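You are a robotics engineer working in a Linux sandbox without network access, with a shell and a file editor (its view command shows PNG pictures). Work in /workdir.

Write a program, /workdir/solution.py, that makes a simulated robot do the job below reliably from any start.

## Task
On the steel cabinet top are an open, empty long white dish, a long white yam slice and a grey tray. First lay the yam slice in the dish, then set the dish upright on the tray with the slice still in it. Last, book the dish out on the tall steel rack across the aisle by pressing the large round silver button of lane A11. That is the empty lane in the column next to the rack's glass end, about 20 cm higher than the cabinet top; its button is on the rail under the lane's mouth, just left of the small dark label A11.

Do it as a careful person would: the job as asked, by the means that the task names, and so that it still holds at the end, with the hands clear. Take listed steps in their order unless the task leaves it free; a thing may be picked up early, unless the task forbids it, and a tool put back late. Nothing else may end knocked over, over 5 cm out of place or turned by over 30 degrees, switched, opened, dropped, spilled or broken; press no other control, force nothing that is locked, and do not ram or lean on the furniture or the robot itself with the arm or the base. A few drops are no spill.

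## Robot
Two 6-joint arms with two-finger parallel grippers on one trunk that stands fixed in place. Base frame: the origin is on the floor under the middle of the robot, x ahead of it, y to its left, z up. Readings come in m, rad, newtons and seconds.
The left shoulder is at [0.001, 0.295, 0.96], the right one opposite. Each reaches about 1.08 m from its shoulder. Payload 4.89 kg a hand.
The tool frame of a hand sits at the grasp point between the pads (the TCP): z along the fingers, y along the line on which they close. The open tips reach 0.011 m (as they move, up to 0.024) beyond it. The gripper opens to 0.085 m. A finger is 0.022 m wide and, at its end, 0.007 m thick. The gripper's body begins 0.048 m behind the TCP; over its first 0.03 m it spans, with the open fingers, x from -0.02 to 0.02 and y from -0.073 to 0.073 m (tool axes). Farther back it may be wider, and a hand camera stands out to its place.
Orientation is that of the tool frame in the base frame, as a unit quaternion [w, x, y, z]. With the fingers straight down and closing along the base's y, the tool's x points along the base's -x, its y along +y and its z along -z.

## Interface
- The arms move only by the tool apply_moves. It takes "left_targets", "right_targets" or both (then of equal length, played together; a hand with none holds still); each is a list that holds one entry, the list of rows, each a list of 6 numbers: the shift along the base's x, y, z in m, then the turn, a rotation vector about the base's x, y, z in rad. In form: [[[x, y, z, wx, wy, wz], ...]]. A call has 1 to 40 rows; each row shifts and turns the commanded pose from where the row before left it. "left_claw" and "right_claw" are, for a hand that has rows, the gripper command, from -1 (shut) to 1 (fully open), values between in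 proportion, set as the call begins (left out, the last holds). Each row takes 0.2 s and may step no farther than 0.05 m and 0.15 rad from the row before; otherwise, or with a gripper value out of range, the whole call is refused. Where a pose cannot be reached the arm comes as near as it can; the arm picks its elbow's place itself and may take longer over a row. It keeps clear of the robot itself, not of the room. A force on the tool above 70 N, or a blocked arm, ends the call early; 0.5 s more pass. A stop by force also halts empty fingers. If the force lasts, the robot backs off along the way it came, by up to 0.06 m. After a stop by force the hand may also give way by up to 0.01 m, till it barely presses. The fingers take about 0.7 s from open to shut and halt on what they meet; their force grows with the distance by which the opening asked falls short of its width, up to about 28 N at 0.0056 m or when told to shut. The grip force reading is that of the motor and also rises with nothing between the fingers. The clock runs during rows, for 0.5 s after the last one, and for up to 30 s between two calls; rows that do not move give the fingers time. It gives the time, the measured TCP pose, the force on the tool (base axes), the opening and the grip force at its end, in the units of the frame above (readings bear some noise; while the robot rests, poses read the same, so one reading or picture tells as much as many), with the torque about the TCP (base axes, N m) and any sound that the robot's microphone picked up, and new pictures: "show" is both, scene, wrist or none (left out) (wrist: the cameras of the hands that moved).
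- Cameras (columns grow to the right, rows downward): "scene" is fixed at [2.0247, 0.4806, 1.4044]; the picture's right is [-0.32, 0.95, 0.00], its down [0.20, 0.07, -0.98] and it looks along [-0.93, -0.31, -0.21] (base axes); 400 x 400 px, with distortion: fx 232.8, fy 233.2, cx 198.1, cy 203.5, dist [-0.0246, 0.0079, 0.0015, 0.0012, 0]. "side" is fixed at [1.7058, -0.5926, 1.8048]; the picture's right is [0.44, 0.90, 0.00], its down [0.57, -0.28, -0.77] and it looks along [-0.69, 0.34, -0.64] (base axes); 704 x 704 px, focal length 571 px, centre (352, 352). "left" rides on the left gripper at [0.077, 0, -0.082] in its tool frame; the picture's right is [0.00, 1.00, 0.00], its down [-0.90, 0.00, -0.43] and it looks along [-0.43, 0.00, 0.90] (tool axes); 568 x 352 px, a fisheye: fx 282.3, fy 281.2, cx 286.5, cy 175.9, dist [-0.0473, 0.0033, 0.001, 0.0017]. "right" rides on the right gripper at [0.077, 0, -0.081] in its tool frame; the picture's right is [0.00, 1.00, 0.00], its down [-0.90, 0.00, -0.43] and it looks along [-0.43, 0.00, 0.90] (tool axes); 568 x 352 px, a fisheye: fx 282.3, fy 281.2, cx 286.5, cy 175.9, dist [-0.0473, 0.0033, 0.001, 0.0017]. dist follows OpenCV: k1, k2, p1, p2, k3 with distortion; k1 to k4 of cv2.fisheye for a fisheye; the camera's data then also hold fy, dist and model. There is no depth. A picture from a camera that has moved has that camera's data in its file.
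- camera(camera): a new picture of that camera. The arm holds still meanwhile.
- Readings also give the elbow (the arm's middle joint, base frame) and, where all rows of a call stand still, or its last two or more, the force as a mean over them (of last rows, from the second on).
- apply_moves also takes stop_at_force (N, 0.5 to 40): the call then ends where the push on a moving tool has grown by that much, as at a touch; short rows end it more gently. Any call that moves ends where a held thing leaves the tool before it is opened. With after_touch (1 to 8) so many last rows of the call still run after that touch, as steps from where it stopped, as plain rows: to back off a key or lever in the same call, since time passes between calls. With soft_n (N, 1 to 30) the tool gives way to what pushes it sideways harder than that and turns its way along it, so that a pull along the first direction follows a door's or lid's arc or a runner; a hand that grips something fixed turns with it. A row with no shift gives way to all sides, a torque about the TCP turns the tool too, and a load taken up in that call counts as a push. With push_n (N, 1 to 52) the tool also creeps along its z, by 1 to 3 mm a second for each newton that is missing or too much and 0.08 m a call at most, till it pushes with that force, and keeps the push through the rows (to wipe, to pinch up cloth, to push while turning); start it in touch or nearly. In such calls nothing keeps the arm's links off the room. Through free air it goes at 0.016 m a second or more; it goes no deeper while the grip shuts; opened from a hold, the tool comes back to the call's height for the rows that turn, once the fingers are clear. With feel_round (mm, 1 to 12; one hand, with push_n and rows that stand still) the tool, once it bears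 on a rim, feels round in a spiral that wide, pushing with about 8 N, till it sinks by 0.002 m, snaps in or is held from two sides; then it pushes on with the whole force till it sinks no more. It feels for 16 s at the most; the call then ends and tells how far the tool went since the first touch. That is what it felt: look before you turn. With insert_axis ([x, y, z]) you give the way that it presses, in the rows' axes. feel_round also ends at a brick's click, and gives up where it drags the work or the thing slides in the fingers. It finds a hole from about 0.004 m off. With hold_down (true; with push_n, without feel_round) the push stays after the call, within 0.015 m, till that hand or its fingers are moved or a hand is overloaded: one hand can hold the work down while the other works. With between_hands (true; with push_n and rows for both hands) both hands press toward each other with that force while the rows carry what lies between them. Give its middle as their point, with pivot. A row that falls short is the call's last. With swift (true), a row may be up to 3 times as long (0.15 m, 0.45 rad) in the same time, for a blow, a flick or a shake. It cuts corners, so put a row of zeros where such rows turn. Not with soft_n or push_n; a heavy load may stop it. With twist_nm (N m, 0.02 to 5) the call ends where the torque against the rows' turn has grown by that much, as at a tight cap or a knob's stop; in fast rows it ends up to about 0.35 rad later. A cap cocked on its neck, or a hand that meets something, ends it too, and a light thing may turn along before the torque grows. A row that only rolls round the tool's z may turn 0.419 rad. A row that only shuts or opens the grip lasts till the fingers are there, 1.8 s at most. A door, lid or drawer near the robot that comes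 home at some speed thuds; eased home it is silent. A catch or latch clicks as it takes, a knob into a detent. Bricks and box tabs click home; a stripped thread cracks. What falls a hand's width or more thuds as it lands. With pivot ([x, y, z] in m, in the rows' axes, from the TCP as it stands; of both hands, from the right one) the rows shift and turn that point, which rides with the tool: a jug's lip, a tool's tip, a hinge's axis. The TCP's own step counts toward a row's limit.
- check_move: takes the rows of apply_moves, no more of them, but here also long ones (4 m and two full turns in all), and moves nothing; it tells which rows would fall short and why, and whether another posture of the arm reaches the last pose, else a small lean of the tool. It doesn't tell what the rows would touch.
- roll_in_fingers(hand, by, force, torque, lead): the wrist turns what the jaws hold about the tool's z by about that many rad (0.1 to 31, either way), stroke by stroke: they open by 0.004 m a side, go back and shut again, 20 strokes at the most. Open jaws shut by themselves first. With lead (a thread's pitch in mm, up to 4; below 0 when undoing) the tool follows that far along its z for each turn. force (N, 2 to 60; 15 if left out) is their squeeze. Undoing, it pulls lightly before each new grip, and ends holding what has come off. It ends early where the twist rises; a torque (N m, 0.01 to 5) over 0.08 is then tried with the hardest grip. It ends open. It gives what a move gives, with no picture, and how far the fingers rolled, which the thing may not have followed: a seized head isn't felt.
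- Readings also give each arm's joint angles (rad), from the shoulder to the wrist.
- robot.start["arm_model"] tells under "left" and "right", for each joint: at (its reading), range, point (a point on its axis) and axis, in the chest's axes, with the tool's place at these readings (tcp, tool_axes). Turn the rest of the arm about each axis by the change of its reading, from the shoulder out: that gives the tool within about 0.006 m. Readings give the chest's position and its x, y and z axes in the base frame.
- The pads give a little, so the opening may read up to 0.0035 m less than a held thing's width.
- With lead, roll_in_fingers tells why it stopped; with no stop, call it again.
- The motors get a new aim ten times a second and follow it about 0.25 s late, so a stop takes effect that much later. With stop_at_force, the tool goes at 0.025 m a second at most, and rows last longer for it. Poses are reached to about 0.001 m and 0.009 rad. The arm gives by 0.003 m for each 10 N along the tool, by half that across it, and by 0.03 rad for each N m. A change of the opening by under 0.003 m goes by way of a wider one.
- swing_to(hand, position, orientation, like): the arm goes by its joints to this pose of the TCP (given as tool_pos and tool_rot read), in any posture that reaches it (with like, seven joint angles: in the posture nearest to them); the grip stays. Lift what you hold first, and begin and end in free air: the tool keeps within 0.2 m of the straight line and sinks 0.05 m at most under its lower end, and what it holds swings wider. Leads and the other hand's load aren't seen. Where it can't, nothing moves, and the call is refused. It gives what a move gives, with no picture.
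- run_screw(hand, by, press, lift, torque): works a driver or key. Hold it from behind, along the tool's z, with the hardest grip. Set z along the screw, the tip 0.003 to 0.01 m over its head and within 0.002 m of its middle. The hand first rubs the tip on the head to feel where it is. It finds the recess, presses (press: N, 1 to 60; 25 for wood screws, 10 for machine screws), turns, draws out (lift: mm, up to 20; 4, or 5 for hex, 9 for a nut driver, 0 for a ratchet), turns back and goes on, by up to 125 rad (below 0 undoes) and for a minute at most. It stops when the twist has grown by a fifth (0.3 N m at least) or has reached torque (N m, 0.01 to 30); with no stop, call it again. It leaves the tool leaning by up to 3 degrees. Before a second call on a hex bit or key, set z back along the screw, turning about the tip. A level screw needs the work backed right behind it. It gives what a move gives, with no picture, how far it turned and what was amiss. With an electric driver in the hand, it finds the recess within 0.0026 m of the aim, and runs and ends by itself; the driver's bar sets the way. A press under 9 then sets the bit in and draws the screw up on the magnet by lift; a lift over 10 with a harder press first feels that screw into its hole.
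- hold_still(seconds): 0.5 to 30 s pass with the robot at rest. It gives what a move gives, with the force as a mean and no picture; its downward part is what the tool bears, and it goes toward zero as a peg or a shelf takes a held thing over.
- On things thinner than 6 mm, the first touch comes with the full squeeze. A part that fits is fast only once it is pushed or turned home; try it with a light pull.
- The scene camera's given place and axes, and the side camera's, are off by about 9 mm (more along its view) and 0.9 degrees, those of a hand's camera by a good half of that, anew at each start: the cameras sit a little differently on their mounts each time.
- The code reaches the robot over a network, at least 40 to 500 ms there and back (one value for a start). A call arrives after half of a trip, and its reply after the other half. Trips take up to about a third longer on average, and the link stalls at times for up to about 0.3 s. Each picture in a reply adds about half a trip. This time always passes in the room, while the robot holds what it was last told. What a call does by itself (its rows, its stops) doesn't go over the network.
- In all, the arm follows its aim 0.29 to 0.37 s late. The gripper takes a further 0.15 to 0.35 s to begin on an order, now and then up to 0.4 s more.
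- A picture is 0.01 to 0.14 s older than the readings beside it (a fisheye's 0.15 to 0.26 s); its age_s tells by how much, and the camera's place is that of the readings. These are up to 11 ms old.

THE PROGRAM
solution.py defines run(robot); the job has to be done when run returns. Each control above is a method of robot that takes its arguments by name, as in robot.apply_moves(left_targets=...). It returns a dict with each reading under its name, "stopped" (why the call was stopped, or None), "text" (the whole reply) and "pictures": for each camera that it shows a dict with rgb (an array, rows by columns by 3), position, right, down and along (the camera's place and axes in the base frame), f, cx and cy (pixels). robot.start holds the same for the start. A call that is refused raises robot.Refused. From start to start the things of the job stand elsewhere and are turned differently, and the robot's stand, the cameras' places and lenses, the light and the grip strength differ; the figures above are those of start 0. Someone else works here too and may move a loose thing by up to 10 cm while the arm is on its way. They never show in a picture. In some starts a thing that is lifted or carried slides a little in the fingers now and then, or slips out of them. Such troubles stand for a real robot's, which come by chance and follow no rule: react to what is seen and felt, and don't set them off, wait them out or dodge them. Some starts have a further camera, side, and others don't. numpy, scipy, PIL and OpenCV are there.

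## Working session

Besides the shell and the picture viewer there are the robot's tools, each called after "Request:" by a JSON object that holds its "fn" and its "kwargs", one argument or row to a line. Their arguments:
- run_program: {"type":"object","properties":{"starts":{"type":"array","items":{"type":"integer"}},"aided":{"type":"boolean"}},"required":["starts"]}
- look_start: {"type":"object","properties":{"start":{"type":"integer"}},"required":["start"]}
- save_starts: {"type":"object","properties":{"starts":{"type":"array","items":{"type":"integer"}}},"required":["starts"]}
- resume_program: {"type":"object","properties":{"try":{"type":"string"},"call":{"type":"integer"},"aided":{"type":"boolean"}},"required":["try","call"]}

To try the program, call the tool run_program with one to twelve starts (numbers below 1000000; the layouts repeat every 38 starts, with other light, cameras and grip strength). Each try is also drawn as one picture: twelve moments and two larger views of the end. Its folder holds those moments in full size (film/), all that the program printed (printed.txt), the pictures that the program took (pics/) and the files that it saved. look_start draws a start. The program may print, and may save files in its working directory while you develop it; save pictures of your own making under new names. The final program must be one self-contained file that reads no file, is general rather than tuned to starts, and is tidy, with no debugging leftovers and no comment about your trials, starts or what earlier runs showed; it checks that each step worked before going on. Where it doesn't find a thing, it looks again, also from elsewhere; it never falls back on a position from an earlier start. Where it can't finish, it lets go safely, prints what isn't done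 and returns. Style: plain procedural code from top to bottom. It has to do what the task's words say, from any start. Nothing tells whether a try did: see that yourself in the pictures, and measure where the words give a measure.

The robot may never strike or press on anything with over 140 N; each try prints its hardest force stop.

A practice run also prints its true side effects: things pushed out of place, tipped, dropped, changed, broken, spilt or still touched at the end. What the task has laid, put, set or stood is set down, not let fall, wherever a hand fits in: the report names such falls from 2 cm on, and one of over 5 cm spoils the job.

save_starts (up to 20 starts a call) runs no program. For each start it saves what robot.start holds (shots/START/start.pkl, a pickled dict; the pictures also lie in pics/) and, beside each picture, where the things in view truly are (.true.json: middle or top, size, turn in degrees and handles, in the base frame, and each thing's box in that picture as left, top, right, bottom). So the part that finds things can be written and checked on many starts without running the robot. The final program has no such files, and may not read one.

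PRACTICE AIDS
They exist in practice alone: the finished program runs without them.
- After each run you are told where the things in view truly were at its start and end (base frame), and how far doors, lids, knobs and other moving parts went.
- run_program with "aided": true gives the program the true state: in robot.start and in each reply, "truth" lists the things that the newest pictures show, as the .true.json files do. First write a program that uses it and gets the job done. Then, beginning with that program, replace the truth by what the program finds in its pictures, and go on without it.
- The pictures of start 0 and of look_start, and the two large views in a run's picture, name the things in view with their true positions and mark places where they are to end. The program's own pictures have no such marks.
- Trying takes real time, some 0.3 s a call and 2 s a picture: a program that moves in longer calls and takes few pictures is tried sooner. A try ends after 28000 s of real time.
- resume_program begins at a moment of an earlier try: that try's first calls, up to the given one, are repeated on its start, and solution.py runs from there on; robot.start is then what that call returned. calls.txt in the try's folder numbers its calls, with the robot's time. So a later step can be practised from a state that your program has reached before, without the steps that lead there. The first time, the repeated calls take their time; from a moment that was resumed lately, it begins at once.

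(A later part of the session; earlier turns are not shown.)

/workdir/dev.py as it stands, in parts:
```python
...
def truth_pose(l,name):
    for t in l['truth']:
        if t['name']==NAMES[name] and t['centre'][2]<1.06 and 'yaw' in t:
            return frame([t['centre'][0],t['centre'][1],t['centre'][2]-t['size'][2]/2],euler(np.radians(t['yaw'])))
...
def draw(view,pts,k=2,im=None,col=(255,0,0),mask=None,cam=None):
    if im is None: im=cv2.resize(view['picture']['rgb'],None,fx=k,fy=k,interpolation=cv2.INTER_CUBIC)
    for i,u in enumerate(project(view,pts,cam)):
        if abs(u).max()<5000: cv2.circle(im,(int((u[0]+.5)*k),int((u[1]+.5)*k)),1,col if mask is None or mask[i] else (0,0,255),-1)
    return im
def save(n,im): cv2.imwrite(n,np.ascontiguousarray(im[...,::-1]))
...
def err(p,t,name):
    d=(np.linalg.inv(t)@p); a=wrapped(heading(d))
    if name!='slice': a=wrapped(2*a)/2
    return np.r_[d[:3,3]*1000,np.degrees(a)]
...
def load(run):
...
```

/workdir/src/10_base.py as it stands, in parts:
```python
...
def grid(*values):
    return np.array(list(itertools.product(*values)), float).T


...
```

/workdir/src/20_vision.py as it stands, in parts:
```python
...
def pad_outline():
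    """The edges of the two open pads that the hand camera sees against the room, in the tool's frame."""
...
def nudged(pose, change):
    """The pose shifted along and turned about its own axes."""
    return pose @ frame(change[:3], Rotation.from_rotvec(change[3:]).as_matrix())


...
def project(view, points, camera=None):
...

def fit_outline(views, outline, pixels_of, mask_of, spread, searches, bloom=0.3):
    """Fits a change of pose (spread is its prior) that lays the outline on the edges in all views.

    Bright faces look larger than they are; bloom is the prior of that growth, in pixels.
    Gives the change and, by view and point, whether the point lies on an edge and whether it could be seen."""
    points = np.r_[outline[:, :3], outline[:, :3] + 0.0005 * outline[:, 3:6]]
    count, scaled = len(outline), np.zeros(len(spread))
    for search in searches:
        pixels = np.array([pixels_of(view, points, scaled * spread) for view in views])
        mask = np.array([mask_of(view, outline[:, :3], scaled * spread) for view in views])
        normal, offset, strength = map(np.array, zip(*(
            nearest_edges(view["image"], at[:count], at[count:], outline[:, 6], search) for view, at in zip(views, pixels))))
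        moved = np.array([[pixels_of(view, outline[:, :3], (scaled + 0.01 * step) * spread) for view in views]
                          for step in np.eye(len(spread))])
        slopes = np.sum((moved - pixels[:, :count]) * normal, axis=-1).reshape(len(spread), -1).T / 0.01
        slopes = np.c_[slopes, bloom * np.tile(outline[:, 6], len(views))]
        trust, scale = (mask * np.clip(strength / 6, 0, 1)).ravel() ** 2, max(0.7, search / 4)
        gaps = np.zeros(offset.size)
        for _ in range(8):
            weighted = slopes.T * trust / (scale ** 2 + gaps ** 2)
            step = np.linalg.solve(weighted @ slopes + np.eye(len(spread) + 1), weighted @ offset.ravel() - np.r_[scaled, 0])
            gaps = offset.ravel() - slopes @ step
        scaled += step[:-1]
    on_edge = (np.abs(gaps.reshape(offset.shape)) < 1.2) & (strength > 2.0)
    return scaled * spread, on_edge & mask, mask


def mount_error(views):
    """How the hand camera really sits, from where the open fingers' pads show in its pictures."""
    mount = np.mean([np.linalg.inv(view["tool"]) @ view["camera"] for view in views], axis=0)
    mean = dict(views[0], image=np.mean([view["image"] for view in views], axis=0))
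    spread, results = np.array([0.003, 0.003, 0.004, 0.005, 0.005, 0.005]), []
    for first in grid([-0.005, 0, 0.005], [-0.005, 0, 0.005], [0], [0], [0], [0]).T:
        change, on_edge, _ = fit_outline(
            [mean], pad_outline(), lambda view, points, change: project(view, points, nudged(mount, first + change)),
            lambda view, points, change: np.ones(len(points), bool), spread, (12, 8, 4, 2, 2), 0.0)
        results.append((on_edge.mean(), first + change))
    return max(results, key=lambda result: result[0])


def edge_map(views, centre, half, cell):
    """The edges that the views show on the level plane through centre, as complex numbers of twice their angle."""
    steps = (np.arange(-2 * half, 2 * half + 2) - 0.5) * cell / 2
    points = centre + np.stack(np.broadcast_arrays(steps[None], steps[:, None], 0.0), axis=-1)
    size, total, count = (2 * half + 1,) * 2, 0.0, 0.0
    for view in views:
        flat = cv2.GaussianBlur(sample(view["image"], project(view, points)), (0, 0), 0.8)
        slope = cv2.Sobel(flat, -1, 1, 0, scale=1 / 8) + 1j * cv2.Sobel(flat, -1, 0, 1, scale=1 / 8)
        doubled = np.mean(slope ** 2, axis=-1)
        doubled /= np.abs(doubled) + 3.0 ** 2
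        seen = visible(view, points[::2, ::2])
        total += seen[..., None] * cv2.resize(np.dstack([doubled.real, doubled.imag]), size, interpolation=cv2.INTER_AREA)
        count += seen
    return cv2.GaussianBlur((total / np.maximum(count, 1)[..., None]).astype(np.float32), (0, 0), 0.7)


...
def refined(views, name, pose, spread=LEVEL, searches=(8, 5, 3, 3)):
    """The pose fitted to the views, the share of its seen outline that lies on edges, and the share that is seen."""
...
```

Request:
{"fn": "run_program", "kwargs": {
  "starts": [79,82,86,91,96,102],
  "aided": true
}}

```text
start 79: the program ran to its end; ended at 229 s after 119 calls; force stops 0; side effects: none; picture: runs/009_start79/film.png
truly, at the start (base frame, m): yam slice middle [0.766, -0.719, 0.952], turned 19.0 degrees; long dish middle [0.668, -0.498, 0.958], turned 118.0 degrees; service tray middle [0.985, -0.396, 0.95], turned 93.0 degrees
truly, at the end (base frame, m): yam slice middle [0.916, -0.422, 0.96], turned 93.0 degrees; long dish middle [0.907, -0.42, 0.962], turned 95.0 degrees; service tray middle [0.985, -0.396, 0.95], turned 93.0 degrees
truly, parts that move: top tool drawer unit drawer slides from 0 (shut) to 480 (open) mm: 0 at the start, 0 to 0 on the way, 0 at the end; second tool drawer unit drawer slides from 0 (shut) to 480 (open) mm: 0 at the start, 0 to 0 on the way, 0 at the end
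Done: the slice is in the dish, the dish is on the tray and lane A11 is booked out.
surve pick_:s DROP let_g deliv:s pick_:s deliv:s pick_:d! pick_:d DROP let_g deliv:d | t=229 cpu=47 pics=30

start 82: the program ran to its end; ended at 329 s after 159 calls; force stops 0; side effects: none; picture: runs/009_start82/film.png
truly, at the start (base frame, m): yam slice middle [0.803, -0.654, 0.952], turned 94.0 degrees; long dish middle [0.629, -0.66, 0.958], turned -83.0 degrees; service tray middle [0.883, -0.301, 0.95], turned -89.0 degrees; lane a eleven button middle [0.505, 0.834, 1.149], slid to -0.0 (shut 0.0, open 0.004)
truly, at the end (base frame, m): yam slice middle [0.717, -0.63, 0.952], turned 94.0 degrees; long dish middle [0.629, -0.66, 0.958], turned -83.0 degrees; service tray middle [0.883, -0.301, 0.95], turned -89.0 degrees; lane a eleven button middle [0.505, 0.834, 1.149], slid to -0.0 (shut 0.0, open 0.004)
truly, parts that move: lane a eleven button slides from 0 (shut) to 4 (open) mm: -0 at the start, -0 to -0 on the way, -0 at the end; top tool drawer unit drawer slides from 0 (shut) to 480 (open) mm: 0 at the start, 0 to 0 on the way, 0 at the end
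Not done (too many tries): the slice is not in the dish; the dish is not on the tray; lane A11 is not booked out
surve still:s! pick_:s! still:s! pick_:s! still:s! pick_:s! still:s! pick_:s! still:s! pick_:s! still:s! pick_:s! still:s! pick_:s! still:s! pick_:s! still:s! pick_:s! still:s! pick_:s! still:s! pick_:s! still:s! pick_:s! let_g | t=329 cpu=86 pics=53

start 86: the program ran to its end; ended at 314 s after 166 calls; force stops 0; side effects: none; picture: runs/009_start86/film.png
truly, at the start (base frame, m): yam slice middle [0.857, -0.742, 0.952], turned 166.0 degrees; long dish middle [0.654, -0.504, 0.958], turned 62.0 degrees; service tray middle [0.968, -0.401, 0.95], turned 97.0 degrees; lane a eleven button middle [0.555, 0.834, 1.149], slid to -0.0 (shut 0.0, open 0.004)
truly, at the end (base frame, m): yam slice middle [0.865, -0.439, 0.971], turned -99.0 degrees; long dish middle [0.856, -0.437, 0.974], turned 84.0 degrees; service tray middle [0.968, -0.401, 0.95], turned 97.0 degrees; lane a eleven button middle [0.555, 0.834, 1.149], slid to -0.0 (shut 0.0, open 0.004)
truly, parts that move: lane a eleven button slides from 0 (shut) to 4 (open) mm: -0 at the start, -0 to -0 on the way, -0 at the end; top tool drawer unit drawer slides from 0 (shut) to 480 (open) mm: 0 at the start, 0 to 0 on the way, 0 at the end; second tool drawer unit drawer slides from 0 (shut) to 480 (open) mm: 0 at the start, 0 to 0 on the way, 0 at the end
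Not done (too many tries): the slice is not in the dish; the dish is not on the tray; lane A11 is not booked out
surve pick_:s DROP let_g deliv:s pick_:s deliv:s pick_:d DROP let_g deliv:d still:s! pick_:s! still:s! pick_:s! still:s! pick_:s! still:s! pick_:s! still:s! pick_:s! still:s! pick_:s! still:s! pick_:s! still:s! pick_:s! still:s! pick_:s! let_g | t=314 cpu=77 pics=48

start 91: the program ran to its end; ended at 266 s after 143 calls; force stops 0; side effects: yam A11 tipped; picture: runs/009_start91/film.png
truly, at the start (base frame, m): yam slice middle [0.76, -0.969, 0.952], turned -117.0 degrees; long dish middle [0.67, -0.332, 0.958], turned 48.0 degrees; service tray middle [1.045, -0.417, 0.95], turned 91.0 degrees
truly, at the end (base frame, m): yam slice middle [1.028, -0.412, 0.96], turned 94.0 degrees; long dish middle [1.019, -0.417, 0.962], turned -89.0 degrees; service tray middle [1.045, -0.417, 0.95], turned 91.0 degrees
truly, parts that move: top tool drawer unit drawer slides from 0 (shut) to 480 (open) mm: 0 at the start, 0 to 0 on the way, 0 at the end; second tool drawer unit drawer slides from 0 (shut) to 480 (open) mm: 0 at the start, 0 to 0 on the way, 0 at the end
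Done: the slice is in the dish, the dish is on the tray and lane A11 is booked out.
surve pick_:s DROP let_g deliv:s still:s! pick_:s! pick_:s deliv:s pick_:d DROP let_g deliv:d pick_:d deliv:d | t=266 cpu=43 pics=35

start 96: the program ran to its end; ended at 667 s after 301 calls; force stops 0; side effects: yam A11 tipped; picture: runs/009_start96/film.png
truly, at the start (base frame, m): yam slice middle [0.736, -0.842, 0.952], turned 74.0 degrees; long dish middle [0.726, -0.446, 0.958], turned -142.0 degrees; service tray middle [1.108, -0.377, 0.95], turned -92.0 degrees; lane a eleven button middle [0.605, 0.784, 1.149], slid to -0.0 (shut 0.0, open 0.004)
truly, at the end (base frame, m): yam slice middle [0.721, -0.476, 0.97], turned 40.0 degrees; long dish middle [0.726, -0.446, 0.958], turned -142.0 degrees; service tray middle [1.108, -0.377, 0.95], turned -92.0 degrees; lane a eleven button middle [0.605, 0.784, 1.149], slid to -0.0 (shut 0.0, open 0.004)
truly, parts that move: lane a eleven button slides from 0 (shut) to 4 (open) mm: -0 at the start, -0 to -0 on the way, -0 at the end; top tool drawer unit drawer slides from 0 (shut) to 480 (open) mm: 0 at the start, 0 to 0 on the way, 0 at the end
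Not done (too many tries): the slice is not in the dish; the dish is not on the tray; lane A11 is not booked out
surve still:s! pick_:s! pick_:s DROP let_g deliv:s look_:s! surve still:s! pick_:s! look_:s! surve still:s! pick_:s! still:s! pick_:s! still:s! pick_:s! still:s! pick_:s! still:s! pick_:s! look_:s! surve still:s! pick_:s! still:s! pick_:s! look_:s! surve still:s! pick_:s! look_:s! surve still:s! pick_:s! let_g | t=667 cpu=262 pics=98

start 102: the program ran to its end; ended at 253 s after 113 calls; force stops 0; side effects: none; picture: runs/009_start102/film.png
truly, at the start (base frame, m): yam slice middle [0.656, -0.795, 0.952], turned 1.0 degrees; long dish middle [0.713, -0.466, 0.958], turned -86.0 degrees; service tray middle [0.964, -0.581, 0.95], turned -96.0 degrees; lane a eleven button middle [0.505, 0.884, 1.149], slid to -0.0 (shut 0.0, open 0.004)
truly, at the end (base frame, m): yam slice middle [0.966, -0.581, 0.96], turned 81.0 degrees; long dish middle [0.963, -0.58, 0.962], turned -96.0 degrees; service tray middle [0.964, -0.581, 0.95], turned -96.0 degrees; lane a eleven button middle [0.505, 0.884, 1.149], slid to -0.0 (shut 0.0, open 0.004)
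truly, parts that move: lane a eleven button slides from 0 (shut) to 4 (open) mm: -0 at the start, -0 to -0 on the way, -0 at the end; top tool drawer unit drawer slides from 0 (shut) to 480 (open) mm: 0 at the start, 0 to 0 on the way, 0 at the end; second tool drawer unit drawer slides from 0 (shut) to 480 (open) mm: 0 at the start, 0 to 0 on the way, 0 at the end
Done: the slice is in the dish, the dish is on the tray and lane A11 is booked out.
surve pick_:s DROP let_g deliv:s pick_:s deliv:s pick_:d DROP let_g deliv:d pick_:d deliv:d | t=253 cpu=35 pics=27
```

```bash
cd /workdir && cat > f.sh <<'E'
#!/bin/bash
grep -v "snap\|== look_closely .* True\|== still_there .* True\|step \[\|== survey\|== deliver\|== let_go" runs/$1/debug.txt | sed 's/stopped in row \([0-9]*\) (right hand): the/r\1/; s/array//g; s/ tilt 0$//; s/ seen 1.0//; s/  */ /g' | cut -c1-170 | sed -n "$2p"
E
chmod +x f.sh; ./f.sh 009_start82 1,26; echo; ./f.sh 009_start86 9,62
```

```text
23 mount 0.636 [ 4.803 7.097 6.711 -3.938 8.725 9.86 ]
23 search slice 5 (0.787 -0.651 0.940 y95 t0) sup 0.59 err[4 16 0 y0.7]
23 search dish 5 (0.613 -0.656 0.941 y97 t0) sup 0.555 err[-6 -16 1 y-0.1]
23 search tray 5 (0.865 -0.296 0.940 y92 t0) sup 0.668 err[-6 -18 -0 y1.1]
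42 search dish 1 (0.616 -0.665 0.940 y97 t0) sup 0.679 err[3 -13 0 y-0.0]
47 search dish 2 (0.615 -0.656 0.940 y97 t0) sup 0.711 err[-5 -13 0 y0.1]
47 search_tilted dish 2 (0.613 -0.659 0.947 y96 t1) sup 0.893 err[-3 -16 7 y-0.5]
57 search slice 1 (0.790 -0.656 0.940 y95 t0) sup 1.0 err[-1 13 0 y0.7]
57 == slice_in_dish False
57 plan slice 0.002 ('grip', ([0. , 0. , 0.026]), ([ 0., 0., -1.]), 'spot', '(0.000 0.000 0.004 y0 t0)')
63 track slice (0.784 -0.658 0.940 y94 t0) sup 0.075 moved [-1.141 6.273 0.013] err[-33 -65 0 y0.1]
63 == still_there slice False
63 == pick_up slice False
68 search dish 1 (0.616 -0.664 0.940 y97 t0) sup 0.661 err[3 -13 0 y-0.0]
73 search dish 2 (0.615 -0.656 0.941 y97 t0) sup 0.705 err[-5 -13 1 y0.0]
73 search_tilted dish 2 (0.612 -0.659 0.947 y97 t1) sup 0.938 err[-3 -16 7 y-0.4]
83 search slice 1 (0.702 -0.633 0.940 y95 t0) sup 0.882 err[-2 16 0 y0.9]
83 == slice_in_dish False
83 plan slice 0.002 ('grip', ([0. , 0. , 0.026]), ([ 0., 0., -1.]), 'spot', '(0.000 0.000 0.004 y0 t0)')
89 track slice (0.701 -0.636 0.940 y91 t0) sup 0.194 moved [-2.957 1.218 0.027] err[-5 17 0 y-3.0]
89 == still_there slice False
89 == pick_up slice False
94 search dish 1 (0.616 -0.665 0.940 y97 t0) sup 0.643 err[3 -13 0 y0.0]
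99 search dish 2 (0.615 -0.656 0.940 y97 t0) sup 0.735 err[-5 -13 0 y0.1]
99 search_tilted dish 2 (0.613 -0.659 0.947 y97 t1) sup 0.929 err[-3 -16 7 y-0.4]
108 search slice 1 (0.703 -0.633 0.940 y95 t0) sup 1.0 err[-2 14 0 y0.9]

46 track slice (0.856 -0.741 0.940 y166 t0) sup 0.978 moved [-1.558 -0.287 -0.097] err[1 -0 -0 y0.2]
54 track slice (0.857 -0.742 0.940 y166 t0) sup 1.0 seen 0.581 moved [-0.347 0.806 -0.107] err[0 0 -0 y0.2]
56 == pick_up slice True
57 in hand slice (0.856 -0.743 0.986 y166 t0) sup 0.997 slid [ 0.229 -0.117 -0.995 1.042 -4.717 -1.261] err[0 -0 -1 y0.1]
57 plan slice 0.001 ('grip', ([ 0. , -0. , 0.027]), ([-0.001, -0.004, -1. ]), 'spot', '(0.000 0.000 0.004 y180 t0)')
61 FAULT drop slice 0.104 (0.720 -0.582 0.987 y-143 t1)
70 search dish 1 (0.652 -0.505 0.940 y62 t0) sup 0.923 err[-2 1 -0 y0.2]
74 search slice 1 (0.724 -0.602 0.940 y-136 t0) sup 1.0 err[2 -1 -0 y0.6]
74 == slice_in_dish False
74 plan slice 0.002 ('grip', ([0. , 0. , 0.026]), ([ 0., 0., -1.]), 'spot', '(0.000 0.000 0.004 y180 t0)')
79 track slice (0.726 -0.602 0.940 y-137 t0) sup 0.882 moved [-1.14 1.422 -0.138] err[1 0 -0 y0.1]
88 track slice (0.726 -0.601 0.940 y-137 t0) sup 0.889 seen 0.581 moved [-0.847 -0.604 -0.097] err[0 -0 -0 y-0.7]
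89 == pick_up slice True
90 in hand slice (0.726 -0.601 0.986 y-137 t1) sup 0.956 slid [-0.205 0.178 -1.337 -4.442 24.684 0.433] err[0 -0 -2 y-0.7]
90 plan slice 0.001 ('grip', ([-0. , 0.001, 0.026]), ([-0.003, -0.006, -1. ]), 'spot', '(0.000 0.000 0.004 y180 t0)')
94 in hand slice (0.652 -0.505 0.985 y-118 t1) sup 0.956 slid [-0.364 -0.084 -1.519 0.721 19.427 1.834] err[0 -1 -1 y0.2]
94 track dish (0.652 -0.505 0.940 y62 t0) sup 0.977 seen 0.256 moved [-0.001 -0.485 -0.106] err[-2 1 -0 y0.1]
100 STOP right r17 force on the tool changed by as mu heard None [ 0.653 -0.505 0.97 ] [ 0.4 -0.1 -1.7] 0.049
100 lower slice asked 0.053 went 0.043
108 search dish 1 (0.652 -0.505 0.940 y62 t0) sup 0.899 err[-2 1 -0 y0.1]
108 search slice 1 (0.651 -0.506 0.944 y-118 t0) sup 1.0 err[2 -2 -0 y0.4]
108 == slice_in_dish True
114 search tray 1 (0.965 -0.402 0.940 y97 t0) sup 0.986 err[-1 3 -0 y-0.2]
114 == dish_on_tray False
114 plan dish 0.002 ('grip', ([0. , 0.047, 0.039]), ([-0. , -0.31 , -0.951]), 'spot', '(0.000 0.000 0.004 y0 t0)')
120 track dish (0.653 -0.505 0.940 y62 t0) sup 0.867 seen 0.446 moved [ 0.454 -1.079 0.015] err[-2 -0 -0 y0.0]
120 track slice (0.653 -0.506 0.944 y-118 t0) sup 1.0 seen 0.656 moved [-1.351 1.126 0.047] err[0 -1 -0 y0.2]
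125 STOP right r11 force on the tool changed by as mu heard None [ 0.611 -0.482 0.979] [-0.1 -0.4 0.8] 0.015
127 track dish (0.653 -0.505 0.940 y62 t0) sup 0.854 seen 0.286 moved [0.033 0.16 0.201] err[-1 1 -0 y0.2]
127 track slice (0.654 -0.506 0.944 y-118 t0) sup 0.962 seen 0.57 moved [-0.376 0.981 0.049] err[0 -1 0 y0.0]
129 == pick_up dish True
130 in hand dish (0.653 -0.505 0.981 y62 t1) sup 0.955 slid [ 0.125 0.438 -0.347 10.676 9.303 -10.08 ] err[-1 1 -0 y-0.2] tilt 1
130 plan dish 0.001 ('grip', ([0.001, 0.048, 0.039]), ([ 0.003, -0.306, -0.952]), 'spot', '(0.000 0.000 0.004 y0 t0)')
134 FAULT drop dish 0.121 (0.852 -0.440 0.980 y84 t0)
144 search dish 1 (0.857 -0.438 0.944 y86 t0) sup 0.5 err[-1 -1 -12 y2.0] tilt 12
148 search dish 2 (0.857 -0.438 0.944 y86 t0) sup 0.542 err[-1 -1 -12 y1.8] tilt 12
148 search_tilted dish 2 (0.850 -0.438 0.956 y84 t13) sup 0.985 err[-1 2 -0 y-0.3] tilt 12
148 search slice 1 (0.871 -0.438 0.948 y-97 t0) sup 0.903 err[-2 6 -11 y2.3] tilt 12
148 == slice_in_dish False
148 plan slice 0.002 ('grip', ([0. , 0.002, 0.03 ]), ([ 0. , -0.105, -0.995]), 'spot', '(0.000 0.000 0.004 y0 t0)')
159 track slice (0.867 -0.438 0.948 y-98 t0) sup 0.462 moved [ 0.886 -3.703 0.042] err[-1 2 -11 y1.3] tilt 12
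159 == still_there slice False
159 == pick_up slice False
164 search dish 1 (0.857 -0.441 0.944 y86 t0) sup 0.518 err[-4 -1 -12 y1.9] tilt 12
168 search dish 2 (0.857 -0.439 0.944 y86 t0) sup 0.545 err[-2 -1 -12 y1.8] tilt 12
168 search_tilted dish 2 (0.850 -0.438 0.956 y84 t13) sup 0.982 err[-1 2 -0 y-0.3] tilt 12
168 search slice 1 (0.871 -0.438 0.948 y-97 t0) sup 0.871 err[-2 6 -11 y2.3] tilt 12
168 == slice_in_dish False
168 plan slice 0.002 ('grip', ([0. , 0.002, 0.03 ]), ([ 0. , -0.105, -0.995]), 'spot', '(0.000 0.000 0.004 y0 t0)')
178 track slice (0.867 -0.438 0.948 y-98 t0) sup 0.462 moved [ 0.748 -3.791 0.044] err[-1 2 -11 y1.3] tilt 12
178 == still_there slice False
178 == pick_up slice False
184 search dish 1 (0.857 -0.441 0.944 y86 t0) sup 0.506 err[-4 -2 -12 y1.9] tilt 12
188 search dish 2 (0.857 -0.439 0.944 y86 t0) sup 0.521 err[-2 -2 -12 y1.8] tilt 12
```

```bash
cd /workdir && cat > t.py <<'E'
exec(open('dev.py').read())
ims=[]
for run in ('009_start82','009_start86'):
    V=load(run)[:5]
    for v in V: v['camera']=v['raw']
    s,c=mount_error(V); print(s,c*1000)
    mount=np.mean([np.linalg.inv(v['tool'])@v['camera'] for v in V],0)
    mean=np.mean([v['image'] for v in V],0); v=dict(V[0]); v['picture']=dict(v['picture'],rgb=np.clip(mean*1.6,0,255).astype(np.uint8))
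    im=draw(v,pad_outline()[:,:3],k=4,cam=nudged(mount,c)); im=draw(v,pad_outline()[:,:3],k=4,im=im,col=(0,255,0),cam=mount)
    ims.append(im[780:1250,400:1900])
save('v/a.png',np.vstack(ims))
E
OMP_NUM_THREADS=1 python3 t.py; grep -h mount runs/00[789]*/debug.txt
```

```text
0.6363636363636364 [ 4.8   7.1   6.71 -3.94  8.73  9.86]
1.0 [  3.38  -3.34 -10.34  -1.77   3.05  -1.16]
19 mount 1.0 [-0.56   2.432 -4.292  0.195  8.33   3.933]
240 mount 0.92 [-0.97  -1.828 -5.912  4.277  2.569  1.625]
282 mount 0.977 [-0.229  0.308 -0.087  2.898  1.407  1.129]
23 mount 1.0 [-5.462  0.165 -8.379  0.036 -0.741 -1.77 ]
194 mount 0.966 [ 1.561  6.214  4.452  2.46  -2.723  6.954]
19 mount 1.0 [  6.275   6.778 -14.601   0.81   -2.616  -6.728]
167 mount 0.739 [-1.337  6.784  1.964 -2.291  8.113  6.098]
25 mount 1.0 [-1.412 -1.349 -4.539  0.72   4.36  -3.115]
235 mount 1.0 [ 0.026 -0.432 -1.146 -0.052  1.386 -5.625]
20 mount 1.0 [-2.018 -4.363 -1.834  2.457 -2.127  3.171]
145 mount 1.0 [-0.672  1.107  4.267  3.95   2.48  -1.532]
21 mount 1.0 [-5.018  2.482  4.163 -0.467  2.412  0.128]
189 mount 0.989 [-1.55  -1.09   5.361  0.237  2.223  5.154]
20 mount 1.0 [ 1.435 -0.506  9.021  1.893  4.985  6.108]
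217 mount 1.0 [-0.413 -4.411  3.579  3.059  3.404  2.757]
20 mount 1.0 [-3.544  3.086  2.017 -2.472  2.082 -7.69 ]
157 mount 0.966 [-0.157 -0.722  3.517  2.65   0.826 -3.142]
27 mount 1.0 [-2.049 -0.319 -6.909 -1.37   0.066 -4.498]
22 mount 1.0 [-0.969  3.442 -4.451 -3.37   5.128  6.139]
23 mount 0.636 [ 4.803  7.097  6.711 -3.938  8.725  9.86 ]
19 mount 1.0 [  3.385  -3.341 -10.345  -1.766   3.049  -1.158]
20 mount 1.0 [-1.349 -0.106  2.021  0.159 -0.497 -2.216]
20 mount 1.0 [-4.43   3.836  0.974 -0.516  1.916 -5.52 ]
140 mount 1.0 [-0.444  0.089  0.142  0.548  3.2   -0.101]
218 mount 1.0 [-0.223  0.031 -0.038  0.526  1.547 -0.462]
440 mount 1.0 [-0.21   0.139  0.015  0.439  0.988 -0.278]
556 mount 1.0 [-0.096 -0.037 -0.054  0.206  0.765 -0.597]
634 mount 1.0 [0.002 0.038 0.184 0.221 0.232 0.217]
```

View /workdir/v/a.png

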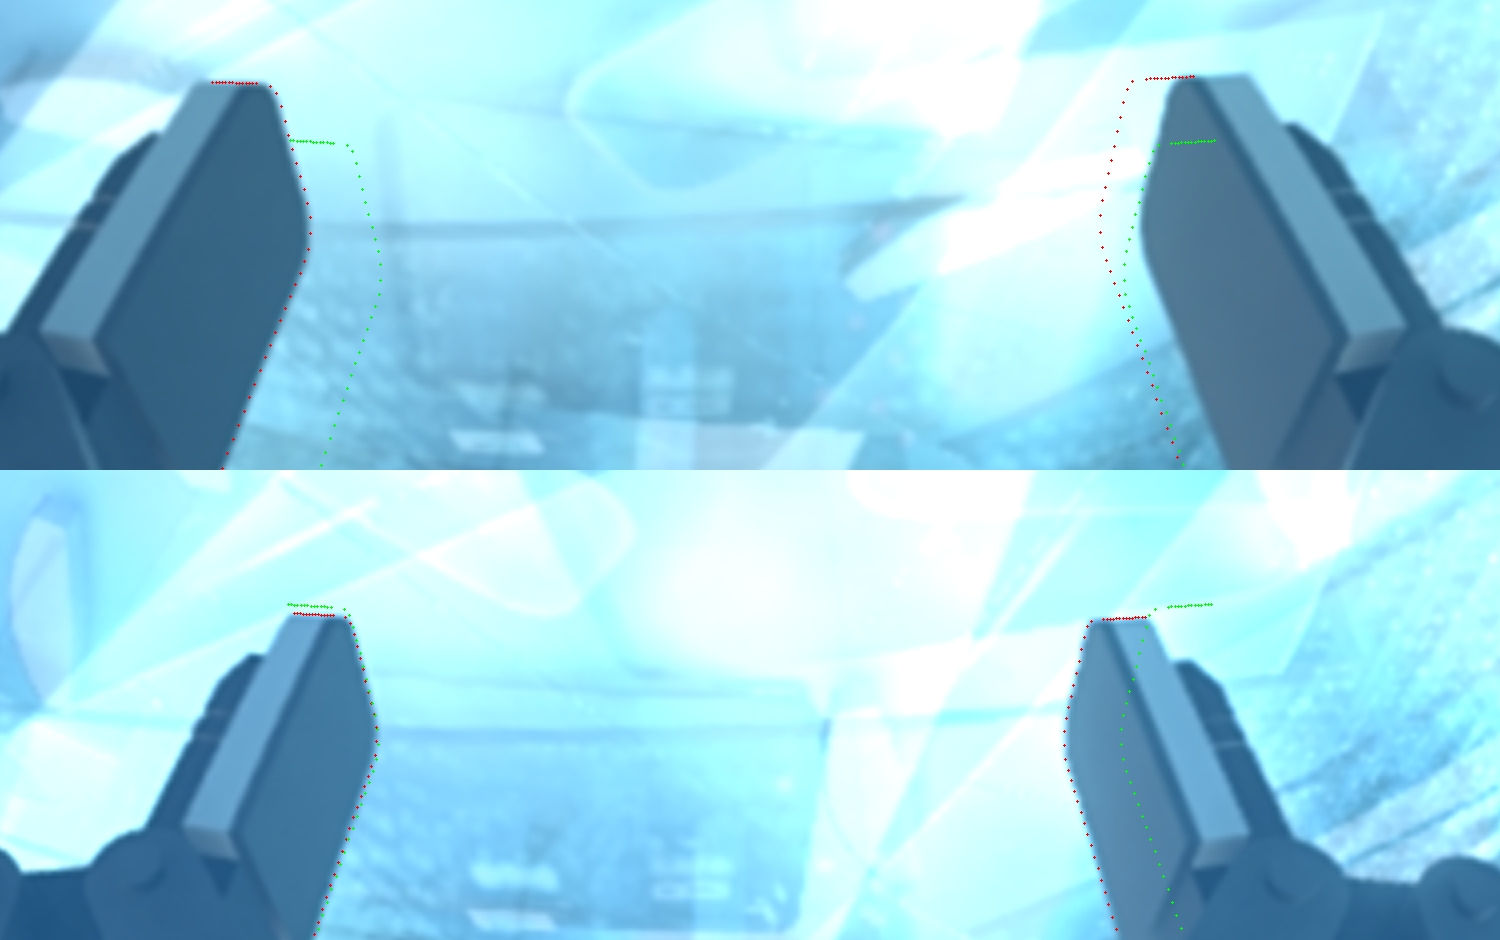

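```bash
cd /workdir && python3 - <<'E'
p='src/20_vision.py'; s=open(p).read()
s=s.replace("def fit_outline(views, outline, pixels_of, mask_of, spread, searches, bloom=0.3):","def fit_outline(views, outline, pixels_of, mask_of, spread, searches, bloom=0.3, guess=np.zeros(6)):")
s=s.replace("count, scaled = len(outline), np.zeros(len(spread))","count, scaled = len(outline), guess / spread")
a=s.index("    spread, results = np.array([0.003"); b=s.index("def edge_map(")
s=s[:a]+'''    spread, outline, results = np.array([0.0035, 0.0035, 0.0065, 0.005, 0.005, 0.005]), pad_outline(), []
    steps = [0, -1.5, 1.5, -3, 3]
    for guess in grid(steps, steps, steps, [0], [0], [0]).T * spread:
        change, on_edge, _ = fit_outline(
            [mean], outline, lambda view, points, change: project(view, points, nudged(mount, change)),
            lambda view, points, change: np.ones(len(points), bool), spread, (12, 8, 4, 2, 2, 2), 0.0, guess)
        results.append((on_edge.mean(), change))
    return max(results, key=lambda result: result[0])


'''+s[b:]
open(p,'w').write(s)
E
cat > t.py <<'E'
exec(open('dev.py').read())
for f in sorted(glob.glob('runs/00[789]*')):
    V=load(f)
    for tag,n in (('survey',5),('find_lane',4)):
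        W=[v for v in V if v['tag']==tag][:n]
        if not W: continue
        for v in W: v['camera']=v['raw']
        t=time.time(); s,c=mount_error(W); dt=time.time()-t
        for v in W: v['camera']=nudged(v['raw'],c)
        e=''
        if tag=='survey':
            T=[truth_pose(v,'dish') for v in W]; T=[t for t in T if t is not None][0]; p,su,_=refined(W,'dish',T); e=(round(su,2),err(p,T,'dish'))
        print(f[5:],tag[:3],round(s,2),c*1000,round(dt,1),e)
E
OMP_NUM_THREADS=1 python3 t.py
```

```text
007_start74 sur 1.0 [-0.42  2.47 -4.32  0.53  7.32  4.16] 2.1 (np.float64(0.81), array([ 2.63, -2.94,  0.41, -0.18]))
007_start74 fin 0.92 [-0.8  -1.81 -5.92  4.45  1.33  2.  ] 3.0 
007_start77 sur 1.0 [-5.34  0.35 -8.47  1.7  -1.65 -1.64] 2.6 (np.float64(0.76), array([-0.46, -0.76, -0.1 , -0.13]))
007_start77 fin 0.97 [ 1.59  6.24  4.45  2.79 -2.91  7.13] 2.2 
008_start100 sur 1.0 [  6.15   6.73 -14.61   0.45  -1.69  -6.88] 2.3 (np.float64(0.74), array([ 0.06, -0.48,  0.26, -0.19]))
008_start100 fin 1.0 [-4.58  8.92 13.77  2.56  1.45 -1.37] 2.3 
008_start101 sur 1.0 [-1.29 -1.21 -4.6   2.03  3.44 -2.9 ] 2.3 (np.float64(0.72), array([-1.89, -0.27, -0.44, -0.53]))
008_start101 fin 1.0 [ 0.19 -0.31 -1.19  0.98  0.2  -5.25] 2.4 
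008_start112 sur 1.0 [-1.9  -4.23 -1.9   3.64 -2.93  3.55] 2.3 (np.float64(0.84), array([-1.17,  2.42, -0.52,  0.31]))
008_start112 fin 1.0 [-0.56  0.99  4.31  2.76  1.63 -1.26] 2.2 
008_start76 sur 1.0 [-4.97  2.59  4.13  0.56  2.02  0.25] 2.4 (np.float64(0.79), array([ 0.65, -2.31, -0.04, -0.29]))
008_start76 fin 0.99 [-1.42 -1.01  5.33  1.06  1.28  5.53] 2.1 
008_start84 sur 1.0 [ 1.45 -0.42  9.    2.76  4.82  6.11] 1.9 (np.float64(0.76), array([ 0.83,  1.68,  0.05, -0.28]))
008_start84 fin 1.0 [-0.43 -4.34  3.56  3.74  3.5   2.75] 2.1 
008_start93 sur 1.0 [-3.46  3.22  1.96 -1.11  1.35 -7.65] 2.7 (np.float64(0.71), array([-1.53,  5.02, -0.4 , -0.24]))
008_start93 fin 0.97 [-0.03 -0.73  3.52  2.58 -0.11 -2.75] 2.1 
009_start102 sur 1.0 [-1.9  -0.16 -6.99  0.09 -1.03 -4.22] 2.2 (np.float64(0.8), array([ 0.4 , -1.05, -0.34, -0.26]))
009_start79 sur 1.0 [-0.91  3.67 -4.53 -1.41  4.69  6.21] 2.5 (np.float64(0.61), array([ 1.6 ,  3.84, -0.14,  0.  ]))
009_start82 sur 1.0 [ 2.82  8.45 12.73 -0.49  6.09 10.17] 2.1 (np.float64(0.84), array([-0.12, -2.76, -0.25, -0.32]))
009_start86 sur 1.0 [  3.42  -3.16 -10.42  -0.24   2.81  -1.11] 1.9 (np.float64(0.74), array([-2.76,  3.63, -0.15, -0.31]))
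009_start91 sur 1.0 [-1.23  0.01  1.97  1.24 -1.4  -1.9 ] 1.9 (np.float64(0.8), array([-0.76,  0.98, -0.13, -0.18]))
009_start96 sur 1.0 [-4.31  3.99  0.91  1.07  1.05 -5.18] 2.0 (np.float64(0.77), array([ 1.78,  0.37, -0.09, -0.38]))
```

```bash
cd /workdir && ./f.sh 009_start91 12,44; echo; ./f.sh 009_start96 18,44
```

```text
64 in hand slice (0.760 -0.968 0.985 y-116 t0) sup 0.939 slid [ 0.393 0.447 -1.615 -0.998 2.36 1.292] err[-1 -0 -2 y0.6]
64 plan slice 0.001 ('grip', ([ 0.001, -0.001, 0.031]), ([-0.001, 0.107, -0.994]), 'spot', '(0.000 0.000 0.004 y180 t0)')
72 FAULT drop slice 0.058 (0.679 -0.389 0.986 y-131 t0)
85 search dish 1 (0.670 -0.332 0.940 y48 t0) sup 0.86 seen 0.976 err[0 0 -0 y-0.2]
85 search slice 1 (0.729 -0.435 0.944 y45 t0) sup 0.892 err[-1 -3 4 y179.8] tilt 180
85 == slice_in_dish False
85 plan slice 0.002 ('grip', ([0. , 0. , 0.026]), ([ 0., 0., -1.]), 'spot', '(0.000 0.000 0.004 y0 t0)')
90 track slice (0.731 -0.438 0.940 y45 t0) sup 0.849 moved [-0.144 -1.099 -0.091] err[-0 -0 -0 y-180.0] tilt 180
96 STOP right r10 force on the tool changed by as mu heard None [ 0.731 -0.438 0.974] [0.1 1. 0.4] 0.07
99 track slice (0.731 -0.439 0.940 y46 t0) sup 0.189 seen 0.398 moved [-0.538 -1.072 0.006] err[-80 -53 -0 y-179.8] tilt 180
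99 == still_there slice False
103 == pick_up slice False
107 search dish 1 (0.670 -0.332 0.940 y48 t0) sup 0.867 seen 0.982 err[0 -0 -0 y-0.1]
107 search slice 1 (0.714 -0.534 0.940 y45 t0) sup 0.785 err[1 -1 -0 y-179.7] tilt 180
107 == slice_in_dish False
107 plan slice 0.002 ('grip', ([0. , 0. , 0.026]), ([ 0., 0., -1.]), 'spot', '(0.000 0.000 0.004 y0 t0)')
116 track slice (0.714 -0.534 0.940 y45 t0) sup 0.806 moved [ 0.392 -0.265 0.007] err[0 -1 -0 y179.6] tilt 180
124 track slice (0.714 -0.534 0.940 y45 t0) sup 0.826 seen 0.495 moved [-0.181 0.402 -0.145] err[-0 -1 -0 y179.6] tilt 180
126 == pick_up slice True
128 in hand slice (0.714 -0.535 0.985 y45 t0) sup 0.809 slid [ 0.513 0.184 -1.226 2.002 -4.755 -1.776] err[-1 -1 -2 y179.5] tilt 180
128 plan slice 0.001 ('grip', ([ 0.001, -0.001, 0.026]), ([-0.001, -0.002, -1. ]), 'spot', '(0.000 0.000 0.004 y0 t0)')
132 in hand slice (0.671 -0.332 0.986 y48 t0) sup 0.998 slid [ 0.381 -0.233 -1.088 4.787 -0.249 -0.816] err[-1 -1 -1 y179.6] tilt 180
132 track dish (0.670 -0.331 0.940 y48 t0) sup 1.0 seen 0.238 moved [-0.003 0.822 -0.225] err[0 1 -0 y-0.1]
138 STOP right r17 force on the tool changed by as mu heard None [ 0.671 -0.332 0.97 ] [ 0. -0.2 -1.8] 0.049
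138 lower slice asked 0.053 went 0.043
149 search dish 1 (0.670 -0.332 0.940 y48 t0) sup 0.879 seen 0.982 err[0 -0 -0 y-0.1]
149 search slice 1 (0.670 -0.332 0.944 y48 t0) sup 0.989 err[0 -1 -0 y-179.6] tilt 180
149 == slice_in_dish True
154 search tray 1 (1.045 -0.416 0.940 y92 t0) sup 0.754 err[1 -0 0 y1.0]
158 search tray 2 (1.044 -0.416 0.940 y92 t0) sup 0.779 err[1 1 0 y0.7]
163 search tray 3 (1.045 -0.416 0.940 y92 t0) sup 0.763 err[1 0 0 y0.7]
163 == dish_on_tray False
163 plan dish 0.002 ('grip', ([0. , 0.047, 0.039]), ([-0. , -0.31 , -0.951]), 'spot', '(0.000 0.032 0.004 y0 t0)')

82 == pick_up slice True
83 in hand slice (0.691 -0.796 0.984 y67 t1) sup 0.899 slid [ 0.568 0.231 -1.932 0.748 -7.891 -2.467] err[-1 -1 -3 y0.0]
83 plan slice 0.001 ('grip', ([0.002, 0.001, 0.026]), ([ 0.005, -0.003, -1. ]), 'spot', '(0.000 0.000 0.004 y0 t0)')
88 FAULT drop slice 0.037 (0.723 -0.480 0.986 y41 t0)
100 search dish 1 (0.726 -0.447 0.940 y38 t0) sup 0.792 seen 0.946 err[0 1 -0 y-0.3]
100 search slice 1 (0.716 -0.477 0.944 y41 t0) sup 0.462 err[-5 3 -14 y1.2] tilt 43
105 search slice 2 (0.721 -0.475 0.944 y38 t0) sup 0.387 err[0 0 -14 y-2.2] tilt 43
105 search_tilted slice 2 (0.717 -0.474 0.964 y42 t24) sup 0.538 err[-1 -1 5 y1.8] tilt 43
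114 search slice 3 (0.724 -0.472 0.944 y39 t0) sup 0.448 err[5 1 -14 y-1.4] tilt 43
114 search_tilted slice 3 (0.727 -0.483 0.959 y40 t39) sup 0.595 err[-0 -2 -2 y-0.2] tilt 43
114 == look_closely slice False
140 mount 1.0 [-0.444 0.089 0.142 0.548 3.2 -0.101]
140 search slice 5 (0.724 -0.472 0.940 y39 t0) sup 0.478 err[5 1 -18 y-0.7] tilt 43
151 search slice 1 (0.697 -0.499 0.944 y-131 t0) sup 0.452 err[-33 -2 -14 y-170.7] tilt 43
155 search slice 2 (0.720 -0.476 0.944 y38 t0) sup 0.441 err[-0 1 -14 y-1.7] tilt 43
155 search_tilted slice 2 (0.724 -0.480 0.949 y38 t13) sup 0.548 err[-0 -2 -9 y-1.9] tilt 43
164 search slice 3 (0.724 -0.472 0.944 y39 t0) sup 0.416 err[5 1 -14 y-1.1] tilt 43
164 search_tilted slice 3 (0.726 -0.483 0.951 y38 t23) sup 0.645 err[1 -4 -8 y-1.6] tilt 43
164 == slice_in_dish False
164 plan slice 0.002 ('grip', ([0. , 0. , 0.026]), ([ 0., 0., -1.]), 'spot', '(0.000 0.000 0.004 y0 t0)')
173 track slice (0.724 -0.484 0.951 y36 t23) sup 0.312 moved [-2.904 -0.153 0.07 ] err[-2 -4 -8 y-3.6] tilt 43
173 == still_there slice False
173 == pick_up slice False
178 search dish 1 (0.726 -0.446 0.940 y38 t0) sup 0.791 seen 0.97 err[0 0 -0 y-0.2]
178 search slice 1 (0.716 -0.476 0.944 y41 t0) sup 0.441 err[-4 3 -14 y1.2] tilt 43
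183 search slice 2 (0.721 -0.475 0.944 y38 t0) sup 0.387 err[1 1 -14 y-1.8] tilt 43
183 search_tilted slice 2 (0.724 -0.481 0.949 y38 t15) sup 0.538 err[-1 -2 -10 y-2.1] tilt 43
```

```bash
cd /workdir && cat > t.py <<'E'
exec(open('dev.py').read())
V=load('009_start96'); ims=[]
W=[v for v in V if v['r']['time_s']>95 and v['tag']=='look_at'][:3]
print([t for t in W[0]['truth'] if 'yam' in t['name']])
for v in W:
    T=truth_pose(v,'slice'); c=project(v,T[:3,3]).astype(int)
    ims.append(cv2.resize(v['picture']['rgb'][max(c[1]-110,0):max(c[1]-110,0)+220,c[0]-90:c[0]+90],None,fx=2.5,fy=2.5,interpolation=cv2.INTER_CUBIC))
save('v/a.png',np.hstack(ims))
E
OMP_NUM_THREADS=1 python3 t.py
```

```text
[{'name': 'yam slice', 'centre': [0.721, -0.476, 0.97], 'size': [0.186, 0.051, 0.024], 'yaw': 40.0, 'tilt': 43, 'foot_top_z': [0.941, 0.999]}]
```

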